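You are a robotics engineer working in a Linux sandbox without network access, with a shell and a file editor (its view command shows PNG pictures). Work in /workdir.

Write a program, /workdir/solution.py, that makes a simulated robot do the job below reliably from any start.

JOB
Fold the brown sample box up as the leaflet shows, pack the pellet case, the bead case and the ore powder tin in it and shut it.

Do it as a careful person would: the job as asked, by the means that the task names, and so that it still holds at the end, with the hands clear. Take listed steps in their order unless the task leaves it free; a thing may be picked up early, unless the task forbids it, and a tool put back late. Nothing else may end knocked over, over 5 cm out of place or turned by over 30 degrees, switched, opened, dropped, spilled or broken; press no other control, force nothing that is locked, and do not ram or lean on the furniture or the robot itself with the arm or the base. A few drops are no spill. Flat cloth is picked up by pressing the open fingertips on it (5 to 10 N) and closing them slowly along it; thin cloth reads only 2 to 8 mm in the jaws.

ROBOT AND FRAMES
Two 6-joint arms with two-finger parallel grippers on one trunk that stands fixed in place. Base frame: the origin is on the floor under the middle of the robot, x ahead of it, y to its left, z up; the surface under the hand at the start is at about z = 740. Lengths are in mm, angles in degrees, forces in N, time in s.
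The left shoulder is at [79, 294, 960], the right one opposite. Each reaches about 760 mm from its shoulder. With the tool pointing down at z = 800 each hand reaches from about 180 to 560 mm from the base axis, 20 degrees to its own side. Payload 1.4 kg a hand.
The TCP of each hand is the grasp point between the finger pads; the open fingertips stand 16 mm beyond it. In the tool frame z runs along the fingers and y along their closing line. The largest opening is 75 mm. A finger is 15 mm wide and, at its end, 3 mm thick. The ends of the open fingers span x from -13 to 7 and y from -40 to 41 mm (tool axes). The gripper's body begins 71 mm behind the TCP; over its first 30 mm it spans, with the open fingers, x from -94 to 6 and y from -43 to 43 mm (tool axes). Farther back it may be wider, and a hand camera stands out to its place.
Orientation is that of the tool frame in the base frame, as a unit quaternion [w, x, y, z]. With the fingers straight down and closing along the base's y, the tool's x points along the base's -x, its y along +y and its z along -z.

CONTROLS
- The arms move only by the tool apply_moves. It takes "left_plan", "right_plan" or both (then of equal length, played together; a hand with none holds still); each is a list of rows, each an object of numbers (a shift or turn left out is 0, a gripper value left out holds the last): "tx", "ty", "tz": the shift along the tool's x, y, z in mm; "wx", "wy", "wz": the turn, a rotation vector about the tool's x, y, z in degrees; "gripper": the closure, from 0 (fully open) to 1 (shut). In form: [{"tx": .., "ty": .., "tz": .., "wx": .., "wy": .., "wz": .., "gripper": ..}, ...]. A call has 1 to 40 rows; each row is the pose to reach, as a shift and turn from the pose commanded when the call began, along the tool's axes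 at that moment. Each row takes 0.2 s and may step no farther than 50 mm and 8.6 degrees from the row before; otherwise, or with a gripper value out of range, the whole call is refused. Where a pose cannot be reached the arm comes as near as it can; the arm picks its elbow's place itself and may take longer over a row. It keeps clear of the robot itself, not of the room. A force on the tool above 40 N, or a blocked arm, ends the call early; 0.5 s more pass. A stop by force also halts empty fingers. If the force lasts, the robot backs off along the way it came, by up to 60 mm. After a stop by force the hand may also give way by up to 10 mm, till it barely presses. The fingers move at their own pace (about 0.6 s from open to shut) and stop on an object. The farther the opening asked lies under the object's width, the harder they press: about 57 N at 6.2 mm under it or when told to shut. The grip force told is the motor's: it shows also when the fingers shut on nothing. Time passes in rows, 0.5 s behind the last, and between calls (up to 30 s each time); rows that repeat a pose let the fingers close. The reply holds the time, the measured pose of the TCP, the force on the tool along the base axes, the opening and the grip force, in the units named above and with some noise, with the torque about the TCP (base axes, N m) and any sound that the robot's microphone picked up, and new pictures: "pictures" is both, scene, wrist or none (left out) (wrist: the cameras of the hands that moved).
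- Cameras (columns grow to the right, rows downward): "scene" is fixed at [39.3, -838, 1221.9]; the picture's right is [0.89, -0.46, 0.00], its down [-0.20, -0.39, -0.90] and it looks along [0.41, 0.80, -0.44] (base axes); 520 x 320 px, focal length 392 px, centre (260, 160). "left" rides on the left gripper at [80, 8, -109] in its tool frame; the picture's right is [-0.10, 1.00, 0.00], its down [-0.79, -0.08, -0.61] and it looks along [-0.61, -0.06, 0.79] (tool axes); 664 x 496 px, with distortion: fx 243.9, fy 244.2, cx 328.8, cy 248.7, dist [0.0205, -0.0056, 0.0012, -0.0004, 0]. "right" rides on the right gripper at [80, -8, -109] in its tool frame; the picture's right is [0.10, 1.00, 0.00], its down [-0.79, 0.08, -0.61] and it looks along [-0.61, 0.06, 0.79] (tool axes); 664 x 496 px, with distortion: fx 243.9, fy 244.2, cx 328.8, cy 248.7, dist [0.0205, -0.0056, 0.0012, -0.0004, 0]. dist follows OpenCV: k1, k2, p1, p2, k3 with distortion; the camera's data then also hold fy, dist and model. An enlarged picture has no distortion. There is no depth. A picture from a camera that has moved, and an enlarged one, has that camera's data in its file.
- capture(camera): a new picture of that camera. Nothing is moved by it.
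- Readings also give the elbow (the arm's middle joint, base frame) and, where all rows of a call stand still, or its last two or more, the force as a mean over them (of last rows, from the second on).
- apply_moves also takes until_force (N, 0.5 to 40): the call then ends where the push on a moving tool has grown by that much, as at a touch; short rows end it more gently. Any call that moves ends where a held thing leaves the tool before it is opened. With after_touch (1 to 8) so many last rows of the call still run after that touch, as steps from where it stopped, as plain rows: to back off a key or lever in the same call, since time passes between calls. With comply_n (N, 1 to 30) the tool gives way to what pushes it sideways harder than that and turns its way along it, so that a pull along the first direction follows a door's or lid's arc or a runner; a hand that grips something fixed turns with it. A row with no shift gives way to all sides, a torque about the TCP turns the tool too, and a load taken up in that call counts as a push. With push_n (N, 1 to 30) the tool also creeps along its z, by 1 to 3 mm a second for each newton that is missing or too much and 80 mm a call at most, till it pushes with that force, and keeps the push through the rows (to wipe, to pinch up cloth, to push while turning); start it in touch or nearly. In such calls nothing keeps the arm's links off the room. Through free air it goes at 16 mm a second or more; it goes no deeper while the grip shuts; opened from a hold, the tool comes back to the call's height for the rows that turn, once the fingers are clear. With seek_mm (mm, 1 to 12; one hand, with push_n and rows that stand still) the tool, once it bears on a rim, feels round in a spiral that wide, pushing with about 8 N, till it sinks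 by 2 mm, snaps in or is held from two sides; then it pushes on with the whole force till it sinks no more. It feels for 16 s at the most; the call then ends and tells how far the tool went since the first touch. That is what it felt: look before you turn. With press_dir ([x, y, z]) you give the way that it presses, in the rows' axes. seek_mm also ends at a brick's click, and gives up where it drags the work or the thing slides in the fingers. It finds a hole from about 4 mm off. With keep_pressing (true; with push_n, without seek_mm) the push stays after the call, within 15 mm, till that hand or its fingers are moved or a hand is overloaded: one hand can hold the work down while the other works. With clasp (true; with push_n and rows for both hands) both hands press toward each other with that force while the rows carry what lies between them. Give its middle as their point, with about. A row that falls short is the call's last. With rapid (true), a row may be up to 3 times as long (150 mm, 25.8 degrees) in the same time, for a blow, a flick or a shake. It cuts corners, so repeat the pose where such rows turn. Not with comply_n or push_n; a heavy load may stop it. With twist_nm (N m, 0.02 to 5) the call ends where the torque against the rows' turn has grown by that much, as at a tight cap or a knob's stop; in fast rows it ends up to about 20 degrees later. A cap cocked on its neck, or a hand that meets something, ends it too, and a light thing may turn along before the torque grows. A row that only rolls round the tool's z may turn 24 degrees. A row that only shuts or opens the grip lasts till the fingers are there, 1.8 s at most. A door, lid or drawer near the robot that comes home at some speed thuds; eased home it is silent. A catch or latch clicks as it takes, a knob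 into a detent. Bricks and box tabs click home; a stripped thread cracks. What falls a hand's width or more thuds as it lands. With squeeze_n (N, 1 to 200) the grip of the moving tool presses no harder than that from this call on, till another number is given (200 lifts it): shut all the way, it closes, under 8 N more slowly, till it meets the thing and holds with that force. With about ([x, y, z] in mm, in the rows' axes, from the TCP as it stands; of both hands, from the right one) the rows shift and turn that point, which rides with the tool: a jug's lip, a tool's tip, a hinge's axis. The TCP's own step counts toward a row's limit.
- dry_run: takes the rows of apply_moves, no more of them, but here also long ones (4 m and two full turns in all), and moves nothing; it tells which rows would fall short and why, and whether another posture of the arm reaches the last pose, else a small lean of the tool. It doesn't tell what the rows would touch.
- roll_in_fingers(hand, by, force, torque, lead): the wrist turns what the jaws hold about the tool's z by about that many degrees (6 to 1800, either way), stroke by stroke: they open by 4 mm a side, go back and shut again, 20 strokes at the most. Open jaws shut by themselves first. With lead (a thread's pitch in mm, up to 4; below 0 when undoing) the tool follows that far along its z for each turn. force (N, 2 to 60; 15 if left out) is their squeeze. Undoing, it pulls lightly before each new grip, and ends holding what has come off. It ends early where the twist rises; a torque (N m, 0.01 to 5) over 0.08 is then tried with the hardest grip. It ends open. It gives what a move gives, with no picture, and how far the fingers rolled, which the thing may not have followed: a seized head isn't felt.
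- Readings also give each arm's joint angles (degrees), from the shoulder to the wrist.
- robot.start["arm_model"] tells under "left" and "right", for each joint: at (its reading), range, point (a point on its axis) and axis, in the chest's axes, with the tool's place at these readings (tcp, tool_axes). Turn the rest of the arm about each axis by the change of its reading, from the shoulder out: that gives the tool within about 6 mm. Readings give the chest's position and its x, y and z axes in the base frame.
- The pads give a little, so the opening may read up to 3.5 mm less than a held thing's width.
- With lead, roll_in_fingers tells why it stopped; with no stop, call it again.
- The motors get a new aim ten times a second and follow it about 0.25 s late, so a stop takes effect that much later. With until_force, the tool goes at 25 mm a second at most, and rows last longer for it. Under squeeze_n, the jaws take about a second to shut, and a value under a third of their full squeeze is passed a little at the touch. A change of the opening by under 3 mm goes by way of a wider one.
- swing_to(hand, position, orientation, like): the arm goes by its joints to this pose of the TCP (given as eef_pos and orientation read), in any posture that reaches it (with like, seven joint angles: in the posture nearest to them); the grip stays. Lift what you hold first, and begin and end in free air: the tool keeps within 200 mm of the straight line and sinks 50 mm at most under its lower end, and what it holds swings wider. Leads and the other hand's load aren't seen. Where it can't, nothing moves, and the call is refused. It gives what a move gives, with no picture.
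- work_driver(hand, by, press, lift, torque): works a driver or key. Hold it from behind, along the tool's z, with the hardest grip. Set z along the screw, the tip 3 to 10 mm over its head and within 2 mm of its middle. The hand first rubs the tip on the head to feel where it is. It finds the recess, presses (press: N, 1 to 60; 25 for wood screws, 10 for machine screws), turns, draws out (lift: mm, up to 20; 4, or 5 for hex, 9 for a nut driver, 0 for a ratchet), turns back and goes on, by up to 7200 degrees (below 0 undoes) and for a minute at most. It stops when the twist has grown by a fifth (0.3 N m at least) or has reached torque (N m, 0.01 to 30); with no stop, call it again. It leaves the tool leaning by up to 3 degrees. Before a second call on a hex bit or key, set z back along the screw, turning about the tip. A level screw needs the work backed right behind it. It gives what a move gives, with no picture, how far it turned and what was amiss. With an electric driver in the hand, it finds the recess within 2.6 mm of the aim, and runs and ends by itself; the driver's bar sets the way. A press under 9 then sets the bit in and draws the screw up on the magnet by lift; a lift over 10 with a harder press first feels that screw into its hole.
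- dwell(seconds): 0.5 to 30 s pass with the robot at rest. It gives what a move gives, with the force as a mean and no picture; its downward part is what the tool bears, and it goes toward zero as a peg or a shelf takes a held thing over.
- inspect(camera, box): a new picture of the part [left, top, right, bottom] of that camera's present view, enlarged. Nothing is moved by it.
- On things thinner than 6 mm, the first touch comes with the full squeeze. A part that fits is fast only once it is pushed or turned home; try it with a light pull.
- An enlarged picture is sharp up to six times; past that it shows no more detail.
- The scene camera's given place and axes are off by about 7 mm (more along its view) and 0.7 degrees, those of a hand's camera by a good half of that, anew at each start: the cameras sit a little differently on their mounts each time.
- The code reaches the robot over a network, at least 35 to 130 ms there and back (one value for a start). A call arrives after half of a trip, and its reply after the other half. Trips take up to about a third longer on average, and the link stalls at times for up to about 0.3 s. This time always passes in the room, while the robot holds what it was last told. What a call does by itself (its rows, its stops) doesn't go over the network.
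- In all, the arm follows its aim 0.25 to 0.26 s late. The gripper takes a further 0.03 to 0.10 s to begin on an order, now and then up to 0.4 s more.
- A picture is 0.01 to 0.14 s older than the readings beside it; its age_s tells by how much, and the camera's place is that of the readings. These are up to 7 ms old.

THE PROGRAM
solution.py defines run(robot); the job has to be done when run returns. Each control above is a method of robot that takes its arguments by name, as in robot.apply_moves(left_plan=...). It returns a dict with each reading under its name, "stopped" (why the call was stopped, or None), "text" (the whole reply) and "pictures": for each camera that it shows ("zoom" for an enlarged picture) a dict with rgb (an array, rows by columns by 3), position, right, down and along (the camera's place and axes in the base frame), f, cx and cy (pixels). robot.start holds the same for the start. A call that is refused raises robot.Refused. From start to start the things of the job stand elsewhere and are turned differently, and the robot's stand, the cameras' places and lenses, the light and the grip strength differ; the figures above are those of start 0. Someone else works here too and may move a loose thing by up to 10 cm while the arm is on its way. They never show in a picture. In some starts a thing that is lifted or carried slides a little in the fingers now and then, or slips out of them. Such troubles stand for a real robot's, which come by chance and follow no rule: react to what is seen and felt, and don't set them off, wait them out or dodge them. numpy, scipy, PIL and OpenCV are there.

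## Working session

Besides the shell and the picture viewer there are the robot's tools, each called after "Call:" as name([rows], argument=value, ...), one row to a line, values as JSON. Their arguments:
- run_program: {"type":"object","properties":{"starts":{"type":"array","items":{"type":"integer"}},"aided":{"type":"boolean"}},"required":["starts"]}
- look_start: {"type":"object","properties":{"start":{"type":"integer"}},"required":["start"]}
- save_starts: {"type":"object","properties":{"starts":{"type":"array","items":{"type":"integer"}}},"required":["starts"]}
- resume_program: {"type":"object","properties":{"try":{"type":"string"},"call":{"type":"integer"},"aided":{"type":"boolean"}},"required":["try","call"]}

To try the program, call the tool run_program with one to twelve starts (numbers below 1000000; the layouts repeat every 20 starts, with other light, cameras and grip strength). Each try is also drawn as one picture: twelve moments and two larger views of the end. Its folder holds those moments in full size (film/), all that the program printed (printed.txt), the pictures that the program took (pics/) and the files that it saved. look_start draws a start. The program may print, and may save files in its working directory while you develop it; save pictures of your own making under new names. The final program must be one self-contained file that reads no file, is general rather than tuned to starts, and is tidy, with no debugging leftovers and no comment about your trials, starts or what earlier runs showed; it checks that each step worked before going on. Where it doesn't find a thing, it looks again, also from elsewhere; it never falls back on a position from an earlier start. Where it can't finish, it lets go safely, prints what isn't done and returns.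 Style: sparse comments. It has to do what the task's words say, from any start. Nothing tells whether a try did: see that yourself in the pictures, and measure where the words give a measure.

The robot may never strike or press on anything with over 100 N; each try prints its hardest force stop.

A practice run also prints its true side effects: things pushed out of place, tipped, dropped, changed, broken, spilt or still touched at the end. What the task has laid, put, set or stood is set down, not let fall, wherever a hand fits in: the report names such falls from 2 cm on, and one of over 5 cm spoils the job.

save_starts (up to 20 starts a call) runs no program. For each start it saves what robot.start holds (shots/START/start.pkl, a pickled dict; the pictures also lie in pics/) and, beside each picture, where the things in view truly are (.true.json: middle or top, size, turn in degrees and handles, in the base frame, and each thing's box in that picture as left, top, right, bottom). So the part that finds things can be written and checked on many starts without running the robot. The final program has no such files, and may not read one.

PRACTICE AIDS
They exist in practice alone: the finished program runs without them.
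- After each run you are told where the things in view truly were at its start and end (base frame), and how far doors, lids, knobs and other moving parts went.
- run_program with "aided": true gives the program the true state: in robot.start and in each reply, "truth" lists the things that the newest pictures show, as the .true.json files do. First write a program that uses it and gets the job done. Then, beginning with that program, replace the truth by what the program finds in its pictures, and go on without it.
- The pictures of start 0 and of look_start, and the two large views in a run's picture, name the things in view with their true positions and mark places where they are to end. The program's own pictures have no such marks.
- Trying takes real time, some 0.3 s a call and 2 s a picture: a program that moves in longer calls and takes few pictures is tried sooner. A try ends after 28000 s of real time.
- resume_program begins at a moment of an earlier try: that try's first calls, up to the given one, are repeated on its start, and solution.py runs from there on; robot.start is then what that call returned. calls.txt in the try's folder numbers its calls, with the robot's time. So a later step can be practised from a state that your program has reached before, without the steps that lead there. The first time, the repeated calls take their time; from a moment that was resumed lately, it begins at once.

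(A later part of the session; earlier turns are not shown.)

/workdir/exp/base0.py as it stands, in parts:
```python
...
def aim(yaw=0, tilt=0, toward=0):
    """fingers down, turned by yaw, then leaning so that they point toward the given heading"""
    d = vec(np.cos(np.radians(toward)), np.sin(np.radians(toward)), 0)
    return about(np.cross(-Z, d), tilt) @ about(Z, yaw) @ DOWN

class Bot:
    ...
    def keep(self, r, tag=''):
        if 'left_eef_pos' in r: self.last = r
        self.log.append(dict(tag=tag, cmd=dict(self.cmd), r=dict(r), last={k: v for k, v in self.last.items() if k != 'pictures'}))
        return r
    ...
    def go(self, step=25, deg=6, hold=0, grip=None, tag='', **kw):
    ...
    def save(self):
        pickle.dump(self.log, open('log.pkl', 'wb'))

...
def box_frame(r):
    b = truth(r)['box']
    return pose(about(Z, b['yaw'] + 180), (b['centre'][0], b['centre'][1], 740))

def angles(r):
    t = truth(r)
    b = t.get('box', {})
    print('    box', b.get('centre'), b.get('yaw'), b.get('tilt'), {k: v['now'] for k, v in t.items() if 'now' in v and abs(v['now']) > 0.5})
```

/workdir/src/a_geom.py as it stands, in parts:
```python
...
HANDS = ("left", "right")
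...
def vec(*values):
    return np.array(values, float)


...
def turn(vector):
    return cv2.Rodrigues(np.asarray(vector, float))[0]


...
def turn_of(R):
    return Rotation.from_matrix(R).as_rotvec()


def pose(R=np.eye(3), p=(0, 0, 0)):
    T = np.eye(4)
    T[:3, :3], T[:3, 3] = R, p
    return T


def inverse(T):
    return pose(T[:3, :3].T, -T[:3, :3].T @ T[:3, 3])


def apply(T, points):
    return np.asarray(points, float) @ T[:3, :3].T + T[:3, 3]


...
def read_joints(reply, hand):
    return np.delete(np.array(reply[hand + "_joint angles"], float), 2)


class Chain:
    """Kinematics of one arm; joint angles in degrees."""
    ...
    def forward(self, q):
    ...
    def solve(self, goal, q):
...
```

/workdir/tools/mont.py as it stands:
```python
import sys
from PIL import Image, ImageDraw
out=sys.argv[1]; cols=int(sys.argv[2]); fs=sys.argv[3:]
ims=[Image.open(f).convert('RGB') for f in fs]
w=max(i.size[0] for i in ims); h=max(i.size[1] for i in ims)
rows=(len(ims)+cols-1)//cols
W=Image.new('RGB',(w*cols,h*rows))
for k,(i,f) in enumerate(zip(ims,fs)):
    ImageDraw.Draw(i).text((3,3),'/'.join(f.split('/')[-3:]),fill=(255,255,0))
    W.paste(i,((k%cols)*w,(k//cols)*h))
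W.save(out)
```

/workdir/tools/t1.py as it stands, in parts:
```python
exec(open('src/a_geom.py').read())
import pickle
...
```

```bash
cd /workdir; ls runs/003*; cat runs/003*/printed.txt
```

```text
calls.txt
film
film.png
log.pkl
pics
printed.txt
solution.py
#2 still l t 0.8 p [334.7 207.6 950.8] err [0.  0.3 0. ] [0.  0.  0.1] F [-0.1, -0.1, -0.6] w 74.9 q [15.9 13.5 96.2 70.4 89.4 15.8]
    >> None ["left joints allow a turn about the tool's z of: [140.0, -100.0]"]
#3 still r t 1.6 p [266.5 -62.7 986.7] err [0.1 0.  0. ] [0. 0. 0.] F [-0.3, -0.1, 0.1] w 74.9 q [43.6 16.  84.8 79.1 90.3 43.5]
    >> None ["right joints allow a turn about the tool's z of: [70.0, -170.0]"]
#4  l t 3.5 p [299.5 348.7 995.1] err [-0.5 -1.3 -4.9] [-0.2  0.7  0.3] F [-0.2, -0.4, -1.8] w 74.9 q [-9.8  4.1 97.1 79.6 90.  -9.5]
    >> None ["left joints allow a turn about the tool's z of: [110.0, -130.0]"]
#5 right r t 5.3 p [ 357.1 -102.2  953. ] err [-2.9 -2.2  3. ] [-0.3 -0.2 -0.1] F [-2.7, -2.0, -0.2] w 74.9 q [34.4 29.1 74.1 76.8 90.3 -5.5]
    >> None ["right joints allow a turn about the tool's z of: [130.0, -110.0]"]
   dq [ 0.  -0.9  0.8  0.1  0.3  0.1]
#6 right r t 6.7 p [ 344.1 -100.   866.2] err [4.1 0.  6.2] [ 0.5 -1.   0.1] F [0.6, -0.2, 1.2] w 74.9 q [35.8 29.1 93.9 55.9 90.2 -4.3]
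    >> None ["right joints allow a turn about the tool's z of: [120.0, -120.0]"]
   dq [-0.3 -0.9 -0.4  0.2  0.2 -0.4]
#7 right r t 8.3 p [ 344.3 -249.7  896.4] err [ 4.3  0.3 -3.6] [-0.3 -0.4  0.4] F [2.6, 0.6, 0.4] w 74.9 q [ 10.3  15.7 105.9  58.1  90.4  -0.1]
    >> None ["right joints allow a turn about the tool's z of: [120.0, -120.0]"]
   dq [ 0.2  0.9 -0.3 -0.9  0.4 -0.2]
#8 right r t 9.7 p [ 343.  -328.9  862.8] err [3.  1.1 2.8] [-0.6 -0.6 -0.3] F [0.1, 0.3, 1.1] w 74.9 q [ -4.8  17.1 112.2  50.   90.5  -4.4]
    >> None ["right joints allow a turn about the tool's z of: [130.0, -120.0]"]
   dq [ 0.5 -0.3 -0.4 -0.   0.5  0.9]
#9 right r t 12.5 p [ 378.5 -251.8  877.5] err [-1.5 -1.8 -2.5] [ 0.1 -0.2 -0.7] F [-2.2, -0.7, -0.2] w 74.9 q [ 15.6  18.5 106.8  54.5  89.9 -63.7]
    >> None ["right joints allow a turn about the tool's z of: [190.0, -50.0]"]
   dq [-0.3 -0.3  1.  -0.9 -0.1  0.4]
#10 right r t 14.3 p [381.  -99.4 882.2] err [1.  0.6 2.2] [ 0.8 -0.3 -0.3] F [-4.2, -3.2, 0.1] w 74.9 q [ 38.2  28.2  91.5  59.6  89.6 -71.5]
    >> None ["right joints allow a turn about the tool's z of: [200.0, -40.0]"]
   dq [-0.2 -0.6  0.1 -0.3 -0.4  0.1]
#11 right r t 18.9 p [378.4 -98.9 876.2] err [-1.6  1.1 -3.8] [-0.3  0.6  0.7] F [2.7, 2.0, 0.2] w 74.9 q [26.2 30.4 89.9 60.4 90.  65.4]
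    >> None ["right joints allow a turn about the tool's z of: [50.0, -190.0]"]
   dq [ 0.3  0.7 -0.1  0.   0.  -0.5]
#12 right r t 20.9 p [ 379.  -249.9  877.2] err [-1.   0.1 -2.8] [-0.5  0.6  0.6] F [2.2, 0.2, -0.8] w 74.9 q [  1.4  16.8 109.1  54.8  90.5  81. ]
    >> None ["right joints allow a turn about the tool's z of: [30.0, -210.0]"]
   dq [ 0.2  0.7 -0.2  0.3  0.5 -0.2]
#13 right r t 24.5 p [ 383.  -151.2  831.9] err [ 3.  -1.2  1.9] [-0.4  0.  -0.5] F [1.1, 0.0, 0.7] w 74.9 q [ 24.4  15.3 123.9  16.1  88.1  -4.7]
    >> None ["right joints allow a turn about the tool's z of: [130.0, -110.0]"]
   dq [-0.3  0.3 -1.   0.8  0.3  0.1]
#14 right r t 26.2 p [ 378.8 -199.3  832.4] err [-1.2  0.7  2.4] [-0.5 -0.6 -0.1] F [-3.4, 1.6, -0.3] w 74.9 q [  7.6  34.7  97.3  53.1  66.2 -13.5]
    >> None ["right joints allow a turn about the tool's z of: [140.0, -100.0]"]
   dq [ 0.3 -1.   0.9 -0.6  0.5  0.5]
#15 right r t 28.4 p [ 380.2 -199.2  832.3] err [0.2 0.8 2.3] [ 0.9 -0.2  0.4] F [-4.7, -2.1, 0.3] w 74.9 q [ 28.1  33.3  99.6  50.1 114.2   8.5]
    >> None ["right joints allow a turn about the tool's z of: [110.0, -130.0]"]
   dq [-0.2 -0.8  0.6 -0.6 -0.5 -0.6]
#16 right r t 30.0 p [ 379.8 -102.7  794.7] err [-0.2 -2.7  4.7] [-0.3 -0.1 -0.5] F [-2.8, -1.6, 0.3] w 74.9 q [31.6 42.5 89.6 48.1 90.3  2.1]
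    >> None ["right joints allow a turn about the tool's z of: [120.0, -120.0]"]
   dq [-0.2 -0.7  0.1  0.8  0.3  0.3]
#17 right r t 32.8 p [ 251.9 -398.7  996.9] err [ 1.9  1.3 -3.1] [-0.1  0.9 -0.1] F [0.4, 0.2, -1.2] w 74.9 q [-22.4  -2.8 103.6  80.   90.5 -22.3]
    >> None ["right joints allow a turn about the tool's z of: [150.0, -100.0]"]
   dq [ 0.7  1.  -0.1 -0.1  0.5  0.8]
#18 left l t 35.4 p [341.3   1.  952.1] err [1.3 1.  2.1] [-0.4 -0.3  0.8] F [-3.5, 3.8, -1.7] w 74.9 q [46.5 44.2 49.6 85.7 89.9  2.3]
    >> None ["left joints allow a turn about the tool's z of: [120.0, -120.0]"]
   dq [-0.3 -0.5  0.3 -0.3 -0.1  0.5]
#19 left l t 36.8 p [343.4 -30.9 866.7] err [ 3.4 -0.9  6.7] [-0.6 -0.4  0.7] F [0.8, 0.8, 0.7] w 74.9 q [49.4 51.1 56.9 71.4 89.9  0.1]
    >> None ["left joints allow a turn about the tool's z of: [120.0, -120.0]"]
   dq [-0.3 -0.1 -1.4  0.9 -0.1  0.4]
#20 left l t 39.0 p [341.7 -79.5 864.2] err [1.7 0.5 4.2] [-0.5 -0.5 -0.2] F [-0.2, 1.4, 0.4] w 74.9 q [49.4 58.8 43.  77.6 90.1 49.1]
    >> None ["left joints allow a turn about the tool's z of: [170.0, -60.0]"]
   dq [-0.1 -0.5 -0.1  0.1  0.1 -0.4]
#21 left l t 42.2 p [378.2  -1.4 874. ] err [-1.8 -1.4 -6. ] [0.6 0.5 0.3] F [2.7, -4.4, 0.4] w 74.9 q [ 47.4  49.7  57.9  73.2  90.1 -42.4]
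    >> None ["left joints allow a turn about the tool's z of: [70.0, -170.0]"]
   dq [ 0.4  1.1 -0.6  0.2  0.1  0.6]
#22 left l t 44.2 p [382.5 -27.5 873.8] err [ 2.5  2.5 -6.2] [0.6 0.4 0.8] F [2.1, -2.9, 0.1] w 74.9 q [ 50.8  48.6  59.8  72.3  90.1 -78.4]
    >> None ["left joints allow a turn about the tool's z of: [30.0, -200.0]"]
   dq [-0.4  1.1 -0.6  0.2  0.1  0.4]
#23 left l t 46.4 p [378.5 -48.4 886.4] err [-1.5 31.6  6.4] [   0.3   -1.2 -116.7] F [1.9, -3.2, 0.3] w 74.9 q [ 50.   66.   23.9  89.   90.1 -26.7]
    >> None ['left hand out of reach, approached as far as the arm can: row 8 (row 8: joint 4 at its end (1 is at the shoulder); short by 3.0 mm and 8.0 degrees)', "left joints allow a turn about the tool's z of: [90.0, -10.0]"]
   dq [   5.2    6.3  -14.     6.6    0.1 -111.5]
#24 left l t 49.4 p [362.9 -39.5 837.9] err [-17.1  60.5   7.9] [   2.7   -0.5 -111. ] F [-0.8, 1.6, 0.7] w 74.9 q [  45.6   52.5   60.4   77.5   69.6 -117.2]
    >> None ['left hand out of reach, approached as far as the arm can: row 12 (row 12: joint 6 at its end (1 is at the shoulder); short by 3.0 mm and 5.0 degrees)', "left joints allow a turn about the tool's z of: [0.0, -50.0]"]
   dq [  -5.8    6.4  -15.    43.9  -21.  -118.5]
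unreach (380, -50, 830) [ 40.1  81.4   9.8  88.   65.4 -10.9] 3.894188983940858
#25 left l t 51.2 p [409.1 -54.1 825.1] err [29.1 -4.1 -4.9] [   1.4    1.4 -111.1] F [2.5, -0.8, 0.2] w 74.9 q [  47.2   35.6   99.    23.5   81.3 -112.4]
    >> None ["left joints allow a turn about the tool's z of: [0.0, -240.0]"]
   dq [  -8.3  -36.7   70.9  -58.7  -33.6 -118.5]
#26 left l t 52.8 p [410.4 -54.8 796.1] err [30.4 -4.8  6.1] [   1.6   -0.3 -111.4] F [-0.5, -0.5, 0.6] w 74.9 q [  50.5   55.8   64.8   59.    91.3 -110.8]
    >> None ["left joints allow a turn about the tool's z of: [0.0, -70.0]"]
   dq [   2.7  -13.5   25.   -12.     1.3 -108.5]
time_s: 52.8
left_eef_pos: [410.4, -54.8, 796.1]
left_orientation: [-0.003, 0.987, 0.162, 0.012]
left_ft_force: [-0.5, -0.5, 0.6]
left_moment: [0.01, 0.03, 0.0]
left_width: 74.9
left_grasp_force: 0.0
left_joint angles: [50.5, 55.8, 0.0, 64.8, 59.0, 91.3, -110.8]
left_elbow: [212.1, 116.1, 1108.0]
right_eef_pos: [252.7, -398.9, 998.0]
right_orientation: [-0.006, 0.001, 1.0, -0.002]
right_ft_force: [0.6, 1.0, -1.8]
right_moment: [-0.1, -0.05, -0.01]
right_width: 74.9
right_grasp_force: 0.0
right_joint angles: [-22.4, -2.8, 0.0, 103.4, 80.0, 90.4, -22.3]
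right_elbow: [66.0, -303.0, 1224.0]
left joints allow a turn about the tool's z of: [0.0, -70.0]
chest position: [-0.0, -0.2, 959.9]
chest axes: [[1.0, 0.0, 0.0], [0.0, 1.0, 0.0], [0.0, 0.0, 1.0]]
107.85891461372375
```

```bash
cd /workdir; ls runs/003_start0/pics | grep png | tr '\n' ' '; python3 tools/mont.py pics/m.png 3 runs/003_start0/pics/{005,006,007,008,011,015}_right.png
```

```text
000_left.png 000_right.png 000_scene.png 004_right.png 004_scene.png 005_right.png 005_scene.png 006_right.png 006_scene.png 007_right.png 007_scene.png 008_right.png 008_scene.png 009_right.png 009_scene.png 010_right.png 010_scene.png 011_right.png 011_scene.png 012_right.png 012_scene.png 013_right.png 013_scene.png 014_right.png 014_scene.png 015_right.png 015_scene.png 016_right.png 016_scene.png 017_left.png 017_scene.png 018_left.png 018_scene.png 019_left.png 019_scene.png 020_left.png 020_scene.png 021_left.png 021_scene.png 022_left.png 022_scene.png 023_left.png 023_scene.png 024_left.png 024_scene.png 025_left.png 025_scene.png 
```

View /workdir/pics/m.png

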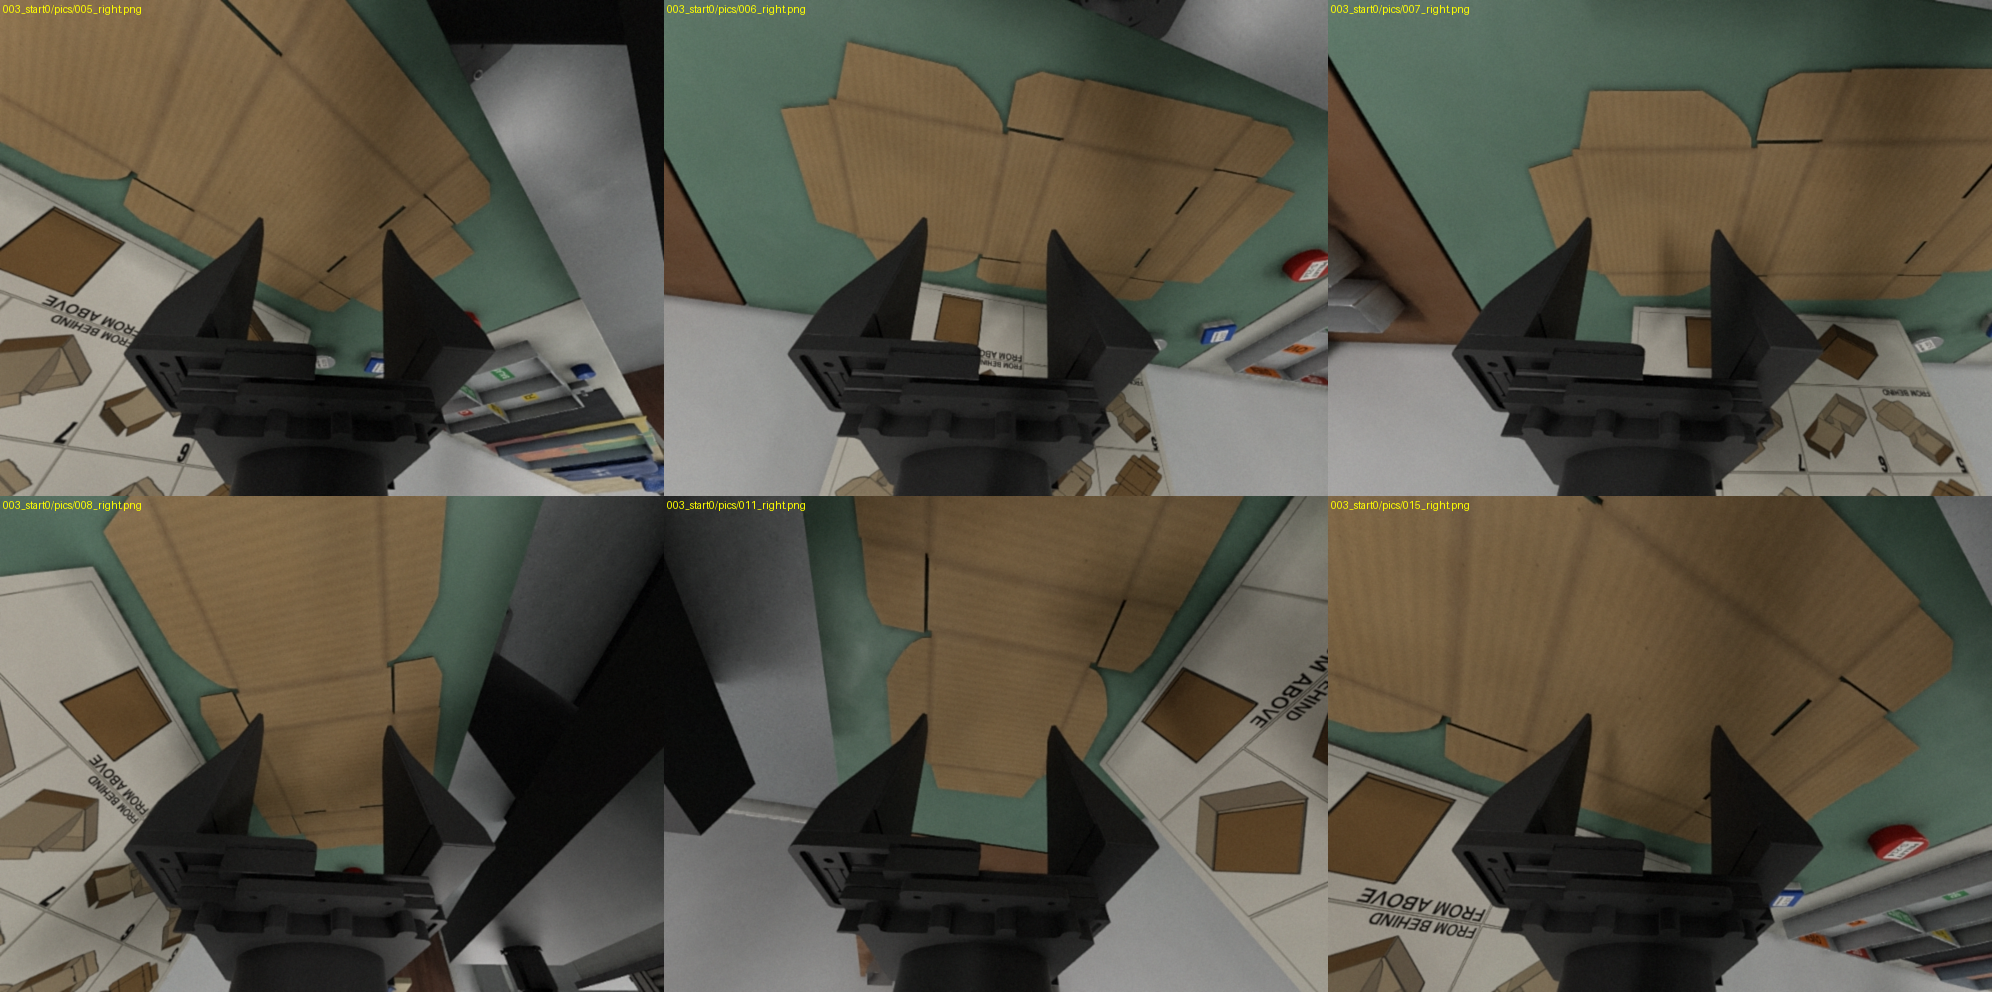

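```bash
cd /workdir; cat > src/b_view.py <<'E'


class View:
    """A picture with its lens and the place that the readings give for its camera."""

    def __init__(self, picture):
        self.rgb = np.asarray(picture["rgb"], np.uint8)
        self.f = vec(picture["f"], picture.get("fy", picture["f"]))
        self.centre = vec(picture["cx"], picture["cy"]) - 0.5
        self.dist = np.array(picture.get("dist", np.zeros(5)), float)
        axes = np.column_stack([picture[key] for key in ("right", "down", "along")])
        self.pose = pose(Rotation.from_matrix(axes).as_matrix(), picture["position"])

    def pixels(self, points):
        """Pixels of points given in the camera's frame."""
        xy = np.clip(points[..., :2] / np.maximum(points[..., 2:], 1.0), -2, 2)
        x, y = xy[..., 0], xy[..., 1]
        k1, k2, p1, p2 = self.dist[:4]
        r2 = np.minimum(x * x + y * y, 3.5)
        gain = 1 + k1 * r2 + k2 * r2 * r2
        bent = np.stack([x * gain + 2 * p1 * x * y + p2 * (r2 + 2 * x * x),
                         y * gain + p1 * (r2 + 2 * y * y) + 2 * p2 * x * y], -1)
        return np.where(points[..., 2:] > 1.0, bent * self.f + self.centre, -1e3)

    def project(self, points, camera=None):
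        return self.pixels(apply(inverse(self.pose if camera is None else camera), points))

    def rays(self, pixels):
        K = np.array([[self.f[0], 0, self.centre[0]], [0, self.f[1], self.centre[1]], [0, 0, 1]])
        xy = cv2.undistortPoints(np.asarray(pixels, float).reshape(-1, 1, 2), K, self.dist).reshape(-1, 2)
        return np.column_stack([xy, np.ones(len(xy))])

    def on_level(self, pixels, height, camera=None):
        camera = self.pose if camera is None else camera
        rays = self.rays(pixels) @ camera[:3, :3].T
        return camera[:3, 3] + rays * (height - camera[2, 3]) / rays[:, 2:]

    def inside(self, pixels, margin=0):
        height, width = self.rgb.shape[:2]
        return ((pixels >= margin) & (pixels <= vec(width, height) - 1 - margin)).all(-1)
E
cat > tools/t2.py <<'E'
for f in ['src/a_geom.py','src/b_view.py','exp/base0.py']: exec(open(f).read())
L=pickle.load(open('runs/003_start0/log.pkl','rb'))
B=box_frame(L[0]['r'])
def rect(v,C,s=2):
    vv,uu=np.meshgrid(np.arange(-380,220,1/s),np.arange(-160,160,1/s))
    P=np.stack([uu,vv,uu*0+3],-1)
    px=v.project(P,C).astype(np.float32)
    im=cv2.remap(v.rgb,px[...,0],px[...,1],cv2.INTER_CUBIC)
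    for a in range(-350,220,50): 
        for b_ in range(-150,160,50): cv2.circle(im,((a+380)*s,(b_+160)*s),1,(255,255,0),-1)
        cv2.putText(im,str(a),((a+380)*s,12),0,0.4,(255,255,0))
    return im
out=[]
for i,h in [(6,'right'),(18,'left')]:
    v=View(L[i]['r']['pictures'][h]); out.append(rect(v,inverse(B)@v.pose))
cv2.imwrite('pics/m.png',np.vstack(out)[...,::-1])
E
python3 tools/t2.py
```

```text
(no output)
```

View /workdir/pics/m.png

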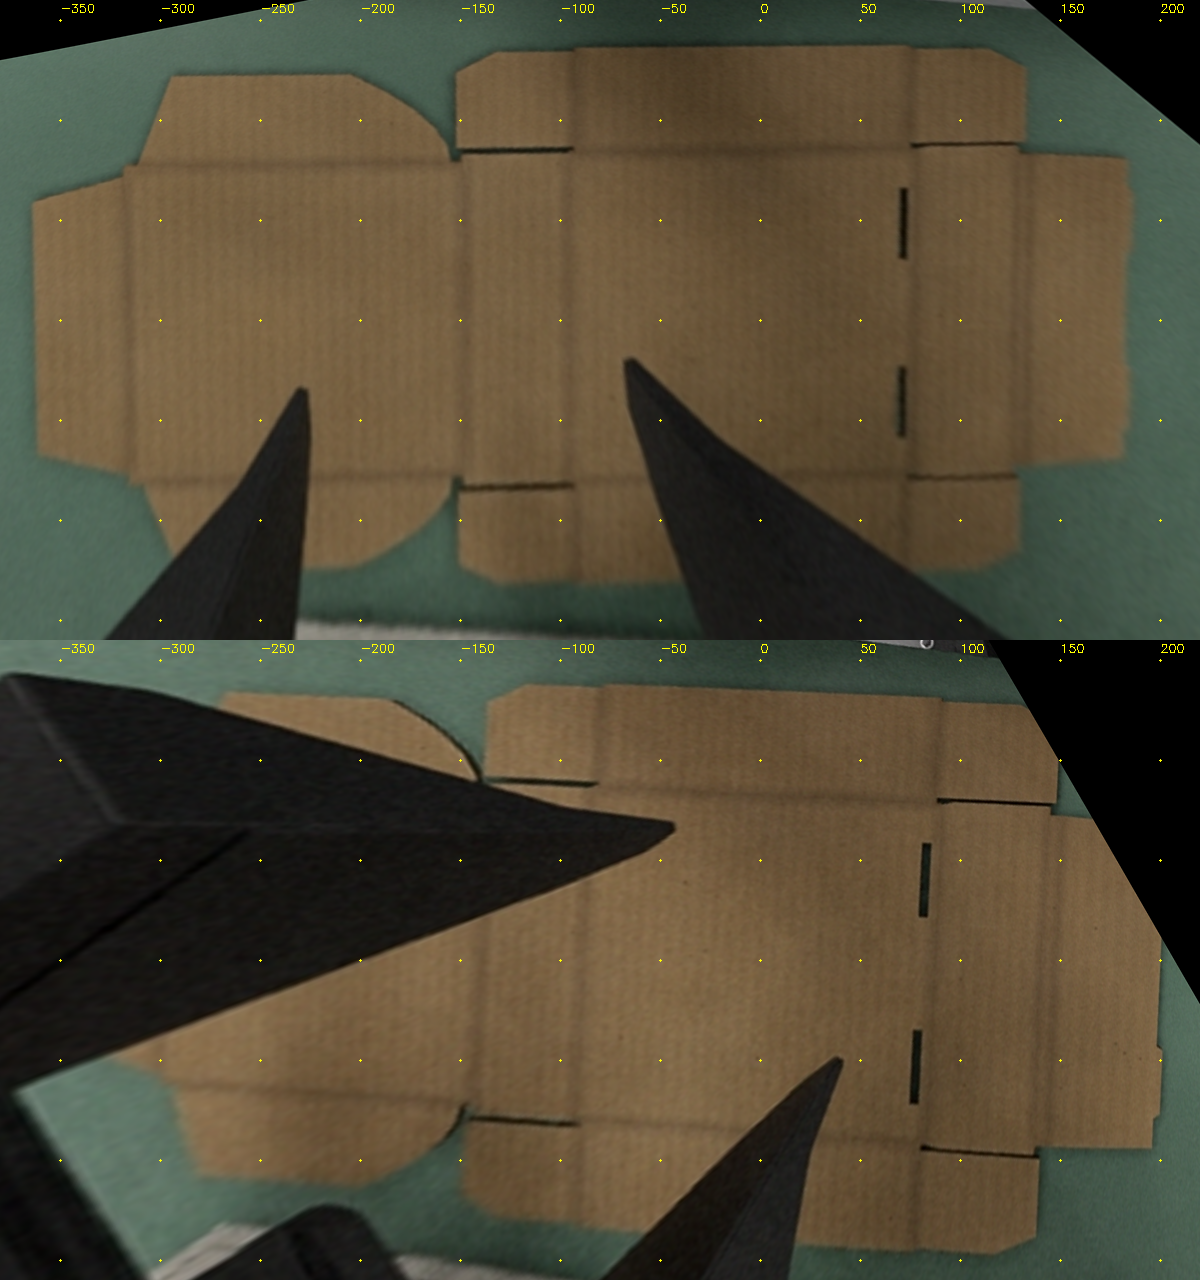

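```bash
cd /workdir; cat > tools/t3.py <<'E'
for f in ['src/a_geom.py','src/b_view.py','exp/base0.py']: exec(open(f).read())
np.set_printoptions(precision=2)
L=pickle.load(open('runs/003_start0/log.pkl','rb'))
B=box_frame(L[0]['r'])
names='iend tab iw0 iw1 ear_v ear_u ch_u ch_v side wing_u wv0 wv1 wv2 fl0 fl1 flv c1u c2u c3u'.split()
S0=vec(198.5,201,77,80,143,135,126,124,136.5,124,-200,-290,-305,74,64,-358, 95,108,117)
def segs(S):
    d=dict(zip(names,S)); g=lambda k:d[k]
    H=[[(0,g('iend')),(26,g('iend'))],[(34,g('tab')),(60,g('tab'))],[(g('iw0'),g('iend')),(g('iw1'),148.6)],
       [(89,g('ear_v')),(g('ch_u'),g('ear_v')),(g('ear_u'),g('ch_v')),(g('ear_u'),88)],[(g('side'),84),(g('side'),-84)],
       [(g('ear_u'),-88),(g('ear_u'),-g('ch_v')),(g('ch_u'),-g('ear_v')),(100,-g('ear_v'))],
       [(g('c1u'),-156),(g('c2u'),-170),(g('c3u'),-185),(g('wing_u'),g('wv0')),(g('wing_u'),g('wv1')),(80,g('wv2'))],
       [(g('fl0'),-312),(g('fl1'),g('flv')),(0,g('flv'))]]
    out=[]
    for l in H:
        for a,b in zip(l,l[1:]):
            out.append((a,b)); out.append(((-b[0],b[1]),(-a[0],a[1])))
    return np.array(out,float)
G=segs(S0); idx=[];ts=[]
for i,(a,b) in enumerate(G):
    l=np.linalg.norm(b-a); n=max(2,int((l-5)/4))
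    for t in np.linspace(3/l,1-3/l,n): idx.append(i); ts.append(t)
idx=np.array(idx); ts=np.array(ts)[:,None]
def pts(S):
    G=segs(S); a,b=G[idx,0],G[idx,1]
    P=a+(b-a)*ts; D=(b-a)/np.linalg.norm(b-a,axis=1)[:,None]
    return np.c_[P,np.full(len(P),3.0)],np.c_[D,0*ts],np.c_[-D[:,1],D[:,0],0*ts]
def measure(v,C,S,rng):
    P,D,N=pts(S)
    facing=((C[:3,3]-P)*N).sum(1)>0
    P[facing,2]=1.5
    p=v.project(P,C); t=v.project(P+D,C)-p; t/=np.linalg.norm(t,axis=1)[:,None]+1e-9
    n=np.c_[-t[:,1],t[:,0]]; n*=np.sign(((v.project(P+N,C)-p)*n).sum(1))[:,None]
    im=v.rgb.astype(np.float32); s=np.arange(-rng-4,rng+4.01,0.25)
    prof=0
    for o in (-1,0,1):
        q=(p[:,None]+n[:,None]*s[None,:,None]+o*t[:,None]).astype(np.float32)
        prof=prof+cv2.remap(im,q[...,0],q[...,1],cv2.INTER_LINEAR)/3
    sig=prof[...,0]-prof[...,1]
    g=-ndimage.gaussian_filter1d(sig,4,axis=1,order=1)
    k=g[:,16:-16].argmax(1)+16; r=np.arange(len(P))
    ok=v.inside(p,8)&(sig[r,k-14]>10)&(sig[r,k+14]<-10)
    return dict(ok=ok,m=p+n*s[k][:,None],n=n,facing=facing)
def res(v,C,S,M):
    P,_,_=pts(S); P[M['facing'],2]=1.5
    e=((v.project(P,C)-M['m'])*M['n']).sum(1)*np.where(M['facing'],0.3,1)
    return e[M['ok']]
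def dp(x): return pose(turn(x[3:]/200),x[:3])
if __name__=='__main__':
  V=[]
  for i,l in enumerate(L):
    for h in HANDS:
        if h in l['r'].get('pictures',{}):
            v=View(l['r']['pictures'][h]); C=inverse(B)@v.pose
            for rng in (20,12,6,3):
                M=measure(v,C,S0,rng)
                x=least_squares(lambda x:np.r_[res(v,C@dp(x),S0,M),x*0.02],np.zeros(6),loss='soft_l1').x
                C=C@dp(x)
            V.append([i,h,v,C,M])
  S=S0.copy()
  for it in range(3):
    for w in V: w[4]=measure(w[2],w[3],S,2)
    f0={id(w[2]):(w[2].f.copy(),w[2].centre.copy(),w[2].dist.copy()) for w in V}
    def F(x):
        Sx=S+x[:len(S)]; o=[(Sx-S0)*0.05,[(Sx[8]-136.5)*30,(Sx[1]-201)*3]]
        for k,w in enumerate(V):
            y=x[len(S):len(S)+12].reshape(2,6)[HANDS.index(w[1])]
            a=f0[id(w[2])]; w[2].f=a[0]+y[:2]; w[2].centre=a[1]+y[2:4]; w[2].dist=a[2]+np.r_[y[4:6]/100,0,0,0]
            o.append(res(w[2],w[3]@dp(x[len(S)+12+6*k:][:6]),Sx,w[4]))
        return np.concatenate(o)
    r=least_squares(F,np.zeros(len(S)+12+6*len(V)),loss='soft_l1',f_scale=0.3,max_nfev=8); x=r.x; F(x)
    S=S+x[:len(S)]
    for k,w in enumerate(V): w[3]=w[3]@dp(x[len(S)+12+6*k:][:6])
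    print(np.sqrt(np.mean(r.fun**2)),len(r.fun))
  print(dict(zip(names,S.round(1).tolist())))
  for w in V[:2]: print(w[1],w[2].f,w[2].centre+0.5,w[2].dist*100)
  for i,h,v,C,M in V:
    W=B@C; print(i,h,M['ok'].sum(),W[:3,3]-v.pose[:3,3],np.degrees(turn_of(W[:3,:3]@v.pose[:3,:3].T)),np.degrees(turn_of(v.pose[:3,:3].T@W[:3,:3])))
  pickle.dump((V,S),open('/tmp/V.pkl','wb'))
E
time python3 tools/t3.py
```

```text
0.1753682997991343 4579
0.13804092357547326 4627
0.13555039346646128 4632
{'iend': 199.2, 'tab': 202.1, 'iw0': 78.1, 'iw1': 80.9, 'ear_v': 145.2, 'ear_u': 134.6, 'ch_u': 124.5, 'ch_v': 125.2, 'side': 136.5, 'wing_u': 124.0, 'wv0': -197.5, 'wv1': -284.8, 'wv2': -302.3, 'fl0': 73.8, 'fl1': 62.8, 'flv': -353.5, 'c1u': 97.8, 'c2u': 109.4, 'c3u': 118.1}
left [243.57 243.99] [328.78 248.24] [ 1.95 -0.53  0.12 -0.04  0.  ]
right [243.94 244.31] [328.91 248.75] [ 1.93 -0.54  0.12 -0.04  0.  ]
0 left 189 [-6.14 -2.08 -2.  ] [-1.91 -1.29  2.59] [-1.5   0.17 -3.12]
0 right 274 [-5.65  4.29 -3.08] [ 0.93 -0.08 -0.5 ] [-0.17  0.41  0.96]
4 right 197 [-7.67  0.56 -4.22] [ 1.08 -0.38 -0.38] [-1.03  0.15  0.6 ]
5 right 159 [-5.58 -1.44 -3.81] [ 1.06 -0.34 -0.63] [-0.99 -0.01  0.81]
6 right 272 [-5.87  1.54 -3.22] [ 1.3  -1.04 -0.41] [-1.36  0.5   0.93]
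7 right 202 [-5.67  2.08 -2.73] [ 1.32 -1.39 -0.47] [-1.5   0.63  1.12]
8 right 157 [-7.04 -4.31 -3.81] [ 1.48 -1.07 -0.73] [-1.57 -1.19  0.01]
9 right 145 [-5.09 -5.74 -4.28] [ 1.34 -0.44 -0.62] [-1.02 -1.16 -0.11]
10 right 213 [-2.91  3.02 -0.25] [ 1.24 -0.31 -0.29] [0.43 0.78 0.96]
11 right 155 [-0.55  1.8   2.75] [ 1.49 -1.05 -0.34] [1.15 0.92 1.13]
12 right 149 [-5.4  -0.44 -2.34] [ 0.85 -0.59 -0.2 ] [-0.96 -0.05  0.44]
13 right 164 [-5.28  0.03 -2.18] [ 1.19 -1.38 -0.48] [-1.81  0.52  0.08]
14 right 145 [-5.34  0.14 -4.45] [ 1.51 -0.5  -0.82] [-0.69  0.21  1.64]
15 right 126 [-5.54 -1.51 -3.18] [ 1.03 -0.46 -0.73] [-0.96  0.01  0.94]
16 right 288 [-7.08  2.01 -5.44] [ 1.08 -2.04 -0.46] [-2.13  0.43  0.89]
17 left 260 [-7.26  1.   -5.26] [-1.72  0.15  2.69] [-1.22  0.71 -2.87]
18 left 223 [-6.18  2.89 -4.62] [-1.52  0.32  2.72] [-1.05  0.8  -2.84]
19 left 249 [-5.23  0.45 -3.21] [-1.72  0.22  2.49] [ 0.03  0.18 -3.03]
20 left 169 [-6.23  3.84 -5.83] [-1.31  0.1   2.42] [-1.34  1.47 -1.91]
21 left 220 [-1.99  6.43 -5.57] [-1.17  0.12  2.75] [-0.95  2.26 -1.72]
22 left 179 [-5.98  2.43 -4.08] [-2.2  -0.18  2.27] [-2.18  1.34 -1.87]
23 left 145 [ 0.47  3.47 -2.87] [-0.6  -0.44  2.47] [ 0.37  2.48 -0.61]
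24 left 209 [ 0.44  6.34 -1.57] [-1.36  0.71  1.8 ] [-0.2   2.12 -1.02]
25 left 122 [ 1.03  7.59 -3.47] [-1.36  0.07  2.66] [-0.38  2.63 -1.36]
real	0m14.184s
user	0m17.379s
sys	0m0.128s
```

```bash
cd /workdir; cat > tools/t4.py <<'E'
for f in ['src/a_geom.py','src/b_view.py','exp/base0.py']: exec(open(f).read())
np.set_printoptions(precision=2)
L=pickle.load(open('runs/003_start0/log.pkl','rb'))
B=box_frame(L[0]['r'])
V,S=pickle.load(open('/tmp/V.pkl','rb'))
def dp(x): return pose(turn(np.radians(x[3:])),x[:3])
def grav(c,q):
    T,P,A=c.forward(q)
    ms=[(1,(P[1]+P[2])/2,1.4),(2,(P[2]+P[3])/2,1.0),(3,(P[3]+P[4])/2,0.45),(4,P[5],0.35),(5,apply(T,(-44,0,-90)),0.6)]
    return np.array([sum(A[j]@np.cross((p-P[j])/1000,-9.81*m*Z) for k,p,m in ms if k>=j) for j in range(6)])
for h in HANDS:
    c=Chain(L[0]['r'],h)
    D=[]
    for i,hh,v,C,M in V:
        if hh!=h: continue
        q=read_joints(L[i]['r'],h); qc=c.solve(L[i]['cmd'][h],q)[0]
        D.append((q,grav(c,q),np.sign(qc-q)*(i>0),B@C,inverse(c.forward(q)[0])@v.pose))
    M0=pose(Rotation.from_matrix([d[4][:3,:3] for d in D]).mean().as_matrix(),np.mean([d[4][:3,3] for d in D],0))
    print(h,M0[:3,3],np.degrees(turn_of(M0[:3,:3])),np.std([d[4][:3,3] for d in D],0))
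    for name,sig in [('off+mount',[3]*6+[3,3,3,.5,.5,.5]+[1,1,.3,1e-3,1e-3,1e-3]+[1e-3]*18),
                     ('+base',[3]*6+[3,3,3,.5,.5,.5]+[5,5,5,2,2,1e-3]+[1e-3]*18),
                     ('+flex',[3]*6+[3,3,3,.5,.5,.5]+[1,1,.3,1e-3,1e-3,1e-3]+[1]*6+[1e-3]*12),
                     ('+flex+base',[3]*6+[3,3,3,.5,.5,.5]+[5,5,5,2,2,1e-3]+[1]*6+[1e-3]*12),
                     ('+flex+lash',[3]*6+[3,3,3,.5,.5,.5]+[1,1,.3,1e-3,1e-3,1e-3]+[1]*6+[1]*6+[1e-3]*6),
                     ('+flex+gain',[3]*6+[3,3,3,.5,.5,.5]+[1,1,.3,1e-3,1e-3,1e-3]+[1]*6+[1e-3]*6+[3]*6),
                     ('all',[3]*6+[3,3,3,.5,.5,.5]+[5,5,5,2,2,1e-3]+[1]*6+[1]*6+[3]*6)]:
        sig=np.array(sig)
        def F(y):
            x=y*sig; o=[]
            for q,g,s,W,_ in D:
                T=dp(x[12:18])@c.forward(q+x[:6]+x[18:24]*g-x[24:30]*s+x[30:36]*(q-c.at)/100)[0]@M0@dp(x[6:12])
                o.append(np.r_[(W[:3,3]-T[:3,3])/0.4,np.degrees(turn_of(W[:3,:3]@T[:3,:3].T))/0.1])
            return np.r_[np.concatenate(o),y]
        r=least_squares(F,np.zeros(36)); x=r.x*sig
        e=r.fun[:-36].reshape(-1,6)*[.4,.4,.4,.1,.1,.1]
        print(' ',name,'rms',np.sqrt((e**2).mean(0)),'\n      ',*[a for a in x.reshape(-1,6) if abs(a).max()>0.005])
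E
time python3 tools/t4.py
```

```text
left [  80.31    8.01 -109.43] [-28.45 -31.36  91.75] [0.23 0.32 0.31]
  off+mount rms [0.57 1.3  1.14 0.25 0.27 0.15] 
       [-0.46  0.04  0.43 -1.83 -0.97  1.96] [ 1.42 -2.45 -2.32  0.08 -0.15 -0.3 ] [-5.61  2.12  0.11  0.   -0.    0.  ]
  +base rms [0.55 1.04 0.74 0.22 0.23 0.15] 
       [-0.41  0.06  0.68 -2.01 -1.98  2.01] [ 2.06 -2.25 -2.05  0.12 -0.1  -0.32] [ 8.85 14.03 -3.41  0.64 -0.81 -0.  ]
  +flex rms [0.59 1.18 0.91 0.23 0.19 0.15] 
       [-0.26 -1.62 -4.26 -1.66 -1.01  2.17] [ 1.2  -3.47 -0.48  0.04 -0.12 -0.26] [-3.45  2.73  0.06 -0.   -0.    0.  ] [-0.    0.12  1.04  0.79  1.26  0.  ]
  +flex+base rms [0.56 0.94 0.65 0.19 0.16 0.15] 
       [-0.48  0.54 -4.02 -2.17 -2.04  1.96] [ 1.96 -3.21 -0.75  0.03 -0.09 -0.3 ] [ 9.28 14.09 -0.67  0.64 -0.87 -0.  ] [ 0.   -0.02  0.99  0.52  1.31  0.  ]
  +flex+lash rms [0.55 1.19 1.01 0.19 0.15 0.11] 
       [-0.21 -1.76 -3.26 -1.57 -1.01  2.21] [ 1.14 -3.79 -0.07  0.08 -0.11 -0.26] [-3.09  2.88  0.05 -0.   -0.    0.  ] [-0.    0.13  0.82  0.94  1.03  0.  ] [ 0.04  0.01 -0.11 -0.15 -0.03  0.07]
  +flex+gain rms [0.65 1.11 0.6  0.15 0.12 0.15] 
       [ 0.1  -5.52 -2.25 -1.49 -1.09  2.27] [ 1.53 -3.44 -0.85  0.17 -0.03 -0.22] [-3.39  3.41 -0.04 -0.   -0.    0.  ] [ 0.    0.7   0.56 -0.35  0.08  0.  ] [-0.89 -6.08 -0.16 -1.68 -1.54  0.05]
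  all rms [0.44 0.84 0.61 0.12 0.09 0.11] 
       [-0.01 -2.76 -2.99 -1.8  -1.85  2.15] [ 2.02 -3.65 -0.57  0.16 -0.02 -0.26] [ 9.14 10.13 -0.08  0.35 -0.8  -0.  ] [-0.    0.44  0.73 -0.34  0.07  0.  ] [ 0.07  0.03  0.   -0.07 -0.04  0.07] [-0.84 -4.32 -0.07 -1.33 -1.06  0.01]
right [  80.05   -7.66 -109.77] [-30.58 -27.73  81.07] [0.28 0.22 0.17]
  off+mount rms [0.83 0.78 0.94 0.36 0.2  0.14] 
       [-0.57 -0.35  0.51 -1.34 -1.16  0.07] [ 2.33 -2.64 -1.2   0.09 -0.08 -0.23] [-4.12  0.4  -0.02 -0.   -0.   -0.  ]
  +base rms [0.51 0.42 0.43 0.12 0.08 0.16] 
       [-0.57  0.41  0.57 -1.22 -1.75  0.09] [ 2.18 -2.15 -1.47  0.11 -0.08 -0.22] [15.88 -4.78 -4.07 -0.28 -1.15  0.  ]
  +flex rms [0.71 0.86 0.62 0.33 0.16 0.14] 
       [-0.53 -1.16 -2.28 -1.5  -1.15  0.11] [ 2.27 -2.57 -1.35  0.09 -0.08 -0.22] [-3.75  0.34  0.29 -0.   -0.   -0.  ] [ 0.    0.1   0.66  0.42  0.32 -0.  ]
  +flex+base rms [0.52 0.4  0.22 0.06 0.05 0.15] 
       [-0.57  0.08 -0.74 -1.4  -1.62  0.09] [ 2.21 -2.93 -0.6   0.08 -0.09 -0.23] [16.24 -1.86 -1.46 -0.11 -1.17  0.  ] [-0.    0.06  0.32  0.51  1.09 -0.01]
  +flex+lash rms [0.45 0.63 0.59 0.32 0.16 0.06] 
       [-0.63 -0.69 -2.83 -1.43 -1.12  0.01] [ 2.09 -1.97 -1.36 -0.   -0.13 -0.25] [-4.94  0.71  0.05 -0.   -0.   -0.  ] [-0.    0.06  0.74  0.5   1.    0.  ] [ 0.15 -0.01  0.08  0.03 -0.14  0.02]
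  +flex+gain rms [0.64 0.81 0.44 0.33 0.15 0.1 ] 
       [-0.72  0.02 -2.69 -1.61 -1.16 -0.13] [ 2.31 -2.78 -1.56  0.07 -0.08 -0.23] [-4.57  1.13  0.07 -0.   -0.   -0.  ] [ 0.   -0.04  0.73  0.21  0.02 -0.  ] [-0.13  0.95 -1.16 -1.12 -0.31 -0.23]
  all rms [0.22 0.23 0.14 0.05 0.06 0.05] 
       [-0.71  0.87 -1.04 -1.26 -1.58 -0.05] [ 2.23 -1.68 -1.65  0.08 -0.07 -0.22] [14.29 -0.56 -3.58 -0.07 -1.13  0.  ] [-0.   -0.04  0.32  0.36  0.08 -0.  ] [0.15 0.   0.01 0.02 0.04 0.04] [ 0.    0.73 -0.62 -0.53 -0.82 -0.02]
real	0m6.039s
user	0m6.159s
sys	0m0.080s
```

```bash
cd /workdir
cat >> exp/base0.py <<'E'

import builtins
def quiet():
    global print
    f = open('out.txt', 'w', buffering=1)
    def print(*a): builtins.print(*a, file=f)
E
cat > exp/e2.py <<'E'
def run(robot):
    quiet()
    b = Bot(robot)
    b.keep(robot.start, 'start')
    sc = View(robot.start['pictures']['scene'])
    def zoom(p, half=130):
        c = sc.project(p); r = half * sc.f[0] / np.linalg.norm(p - sc.pose[:3, 3])
        b.keep(robot.inspect(camera='scene', box=[int(c[0] - r*1.6), max(0,int(c[1] - r)), int(c[0] + r*1.6), int(c[1] + r)]), 'zoom')
    b.go(left=pose(aim(-40), (330, 0, 830)), right=pose(aim(0), (330, -350, 950)))
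    for g in (0, 0.5, 0.9, 1):
        b.go(left=b.cmd['left'], grip=g, hold=3, pictures='wrist', tag='fing')
    b.go(left=pose(aim(0), (300, 350, 1000)))
    b.go(right=pose(aim(60), (350, -230, 810)))
    for g in (0, 0.5, 0.9, 1):
        b.go(right=b.cmd['right'], grip=g, hold=3, pictures='wrist', tag='fing')
    for yaw, g in ((-35, 1), (55, 1), (55, 0), (10, 0)):
        b.go(right=pose(aim(yaw, 25, 235), (330, -420, 850)), grip=g, hold=3, tag='side')
        zoom(apply(b.cmd['right'], (-30, 0, -50)), 90)
        if g: zoom(apply(b.cmd['right'], (-30, 0, -130)), 170)
    # small steps
    T = pose(aim(20), (380, -200, 800))
    b.go(right=T, grip=1, hold=2)
    for d in ((2, 0, 0), (-2, 0, 0), (0, 0, 2), (0, 0, -2)):
        for k in range(7):
            T = pose(p=d) @ T
            b.go(right=T, tag=str(d))
    for z in (770, 760, 755, 750, 745, 740, 735, 730):
        b.go(right=pose(aim(20), (380, -200, z)), step=5, hold=1, tag='z%d' % z)
    for y in (-195, -190, -180, -170, -160):
        r = b.go(right=pose(aim(20), (380, y, 740)), step=5, hold=1, tag='y%d' % y)
    angles(robot.capture(camera='scene'))
    b.go(right=pose(aim(20), (380, -160, 800)))
    b.go(right=pose(aim(-30), (400, -520, 800)))
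    for z in (770, 755, 745, 735, 725):
        b.go(right=pose(aim(-30), (400, -520, z)), step=5, hold=1, tag='z%d' % z)
    for x in (5, 10, 15, 20, 30, 40, 50):
        b.go(right=pose(aim(-30), (400-x*.85, -520+x*.5, 725)), step=5, hold=1, tag='x%d' % x)
        print(b.last['right_moment'])
    b.go(right=pose(aim(-30), (380, -510, 800)))
    b.save()
E
cat src/a_geom.py src/b_view.py exp/base0.py exp/e2.py > solution.py
```

```text
(no output)
```

Call:
run_program(starts=[0], aided=true)

```text
start 0: the program ran to its end; ended at 96 s after 79 calls; force stops 0; side effects: none; picture: runs/004_start0/film.png
truly, at the start (base frame, mm): brown sample box middle [387.0, -86.0, 741.0], turned -175.0 degrees; pellet case middle [370.0, 231.0, 749.0], turned 29.0 degrees; brown sample box inside top [387.0, -88.0, 743.0], turned -175.0 degrees; bead case middle [542.0, 243.0, 749.0], turned -145.0 degrees; ore powder tin middle [607.0, 152.0, 749.0], turned -128.0 degrees; brown sample box inner wall middle [371.0, 88.0, 741.0], turned to -0.0 degrees (shut 90.0, open 0.0); brown sample box right side middle [277.0, -96.0, 741.0], turned to -0.0 degrees (shut 90.0, open 0.0); brown sample box right front ear middle [266.0, 18.0, 741.0], turned to -0.0 degrees (shut 90.0, open 0.0); brown sample box wall top middle [374.0, 59.0, 741.0], turned to -0.0 degrees (shut 90.0, open 0.0); brown sample box front wall middle [376.0, 29.0, 741.0], turned to -0.0 degrees (shut 90.0, open 0.0); brown sample box right back ear middle [288.0, -211.0, 741.0], turned to 0.0 degrees (shut 90.0, open 0.0); brown sample box left front ear middle [486.0, 39.0, 741.0], turned to -0.0 degrees (shut 90.0, open 0.0); brown sample box back wall middle [398.0, -201.0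, 741.0], turned to -0.0 degrees (shut 90.0, open 0.0); brown sample box left side middle [497.0, -76.0, 741.0], turned to -0.0 degrees (shut 90.0, open 0.0); brown sample box right lid wing middle [308.0, -324.0, 741.0], turned to 0.0 degrees (shut 90.0, open 0.0); brown sample box left back ear middle [508.0, -190.0, 741.0], turned to 0.0 degrees (shut 90.0, open 0.0)
truly, at the end (base frame, mm): brown sample box middle [384.0, -68.0, 741.0], turned -174.0 degrees; pellet case middle [370.0, 231.0, 749.0], turned 29.0 degrees; brown sample box inside top [385.0, -69.0, 743.0], turned -174.0 degrees; bead case middle [542.0, 243.0, 749.0], turned -145.0 degrees; ore powder tin middle [607.0, 152.0, 749.0], turned -128.0 degrees; brown sample box lid flap middle [417.0, -398.0, 741.0], turned to -0.0 degrees (shut 90.0, open 0.0); chute middle [378.0, -673.0, 765.0], turned 90.0 degrees; chute middle [293.0, -673.0, 765.0], turned -90.0 degrees; chute middle [378.0, -721.0, 765.0], turned -90.0 degrees; brown sample box right lid wing middle [307.0, -306.0, 742.0], turned to 0.0 degrees (shut 90.0, open 0.0); brown sample box lid middle [407.0, -293.0, 741.0], turned to -0.0 degrees (shut 90.0, open 0.0); chute middle [293.0, -721.0, 765.0], turned -90.0 degrees; brown sample box left lid wing middle [507.0, -286.0, 742.0], turned to 0.0 degrees (shut 90.0, open 0.0); chute middle [378.0, -769.0, 765.0], turned -90.0 degrees; catch pan middle [468.0, -760.0, 761.0], turned -90.0 degrees; chute middle [293.0, -769.0, 765.0], turned 90.0 degrees
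truly, parts that move: brown sample box inner wall turns from 90 (shut) to 0 (open) degrees: -0 at the start, -0 to -0 on the way, -0 at the end; brown sample box right side turns from 90 (shut) to 0 (open) degrees: -0 at the start, -0 to -0 on the way, 0 at the end; brown sample box right front ear turns from 90 (shut) to 0 (open) degrees: -0 at the start, -0 to -0 on the way, -0 at the end; brown sample box wall top turns from 90 (shut) to 0 (open) degrees: -0 at the start, -0 to -0 on the way, -0 at the end; brown sample box front wall turns from 90 (shut) to 0 (open) degrees: -0 at the start, -0 to -0 on the way, 0 at the end; brown sample box right back ear turns from 90 (shut) to 0 (open) degrees: 0 at the start, 0 to 0.1 on the way, 0.1 at the end; brown sample box left front ear turns from 90 (shut) to 0 (open) degrees: -0 at the start, -0 to -0 on the way, -0 at the end; brown sample box back wall turns from 90 (shut) to 0 (open) degrees: -0 at the start, -0 to -0 on the way, 0 at the end
```

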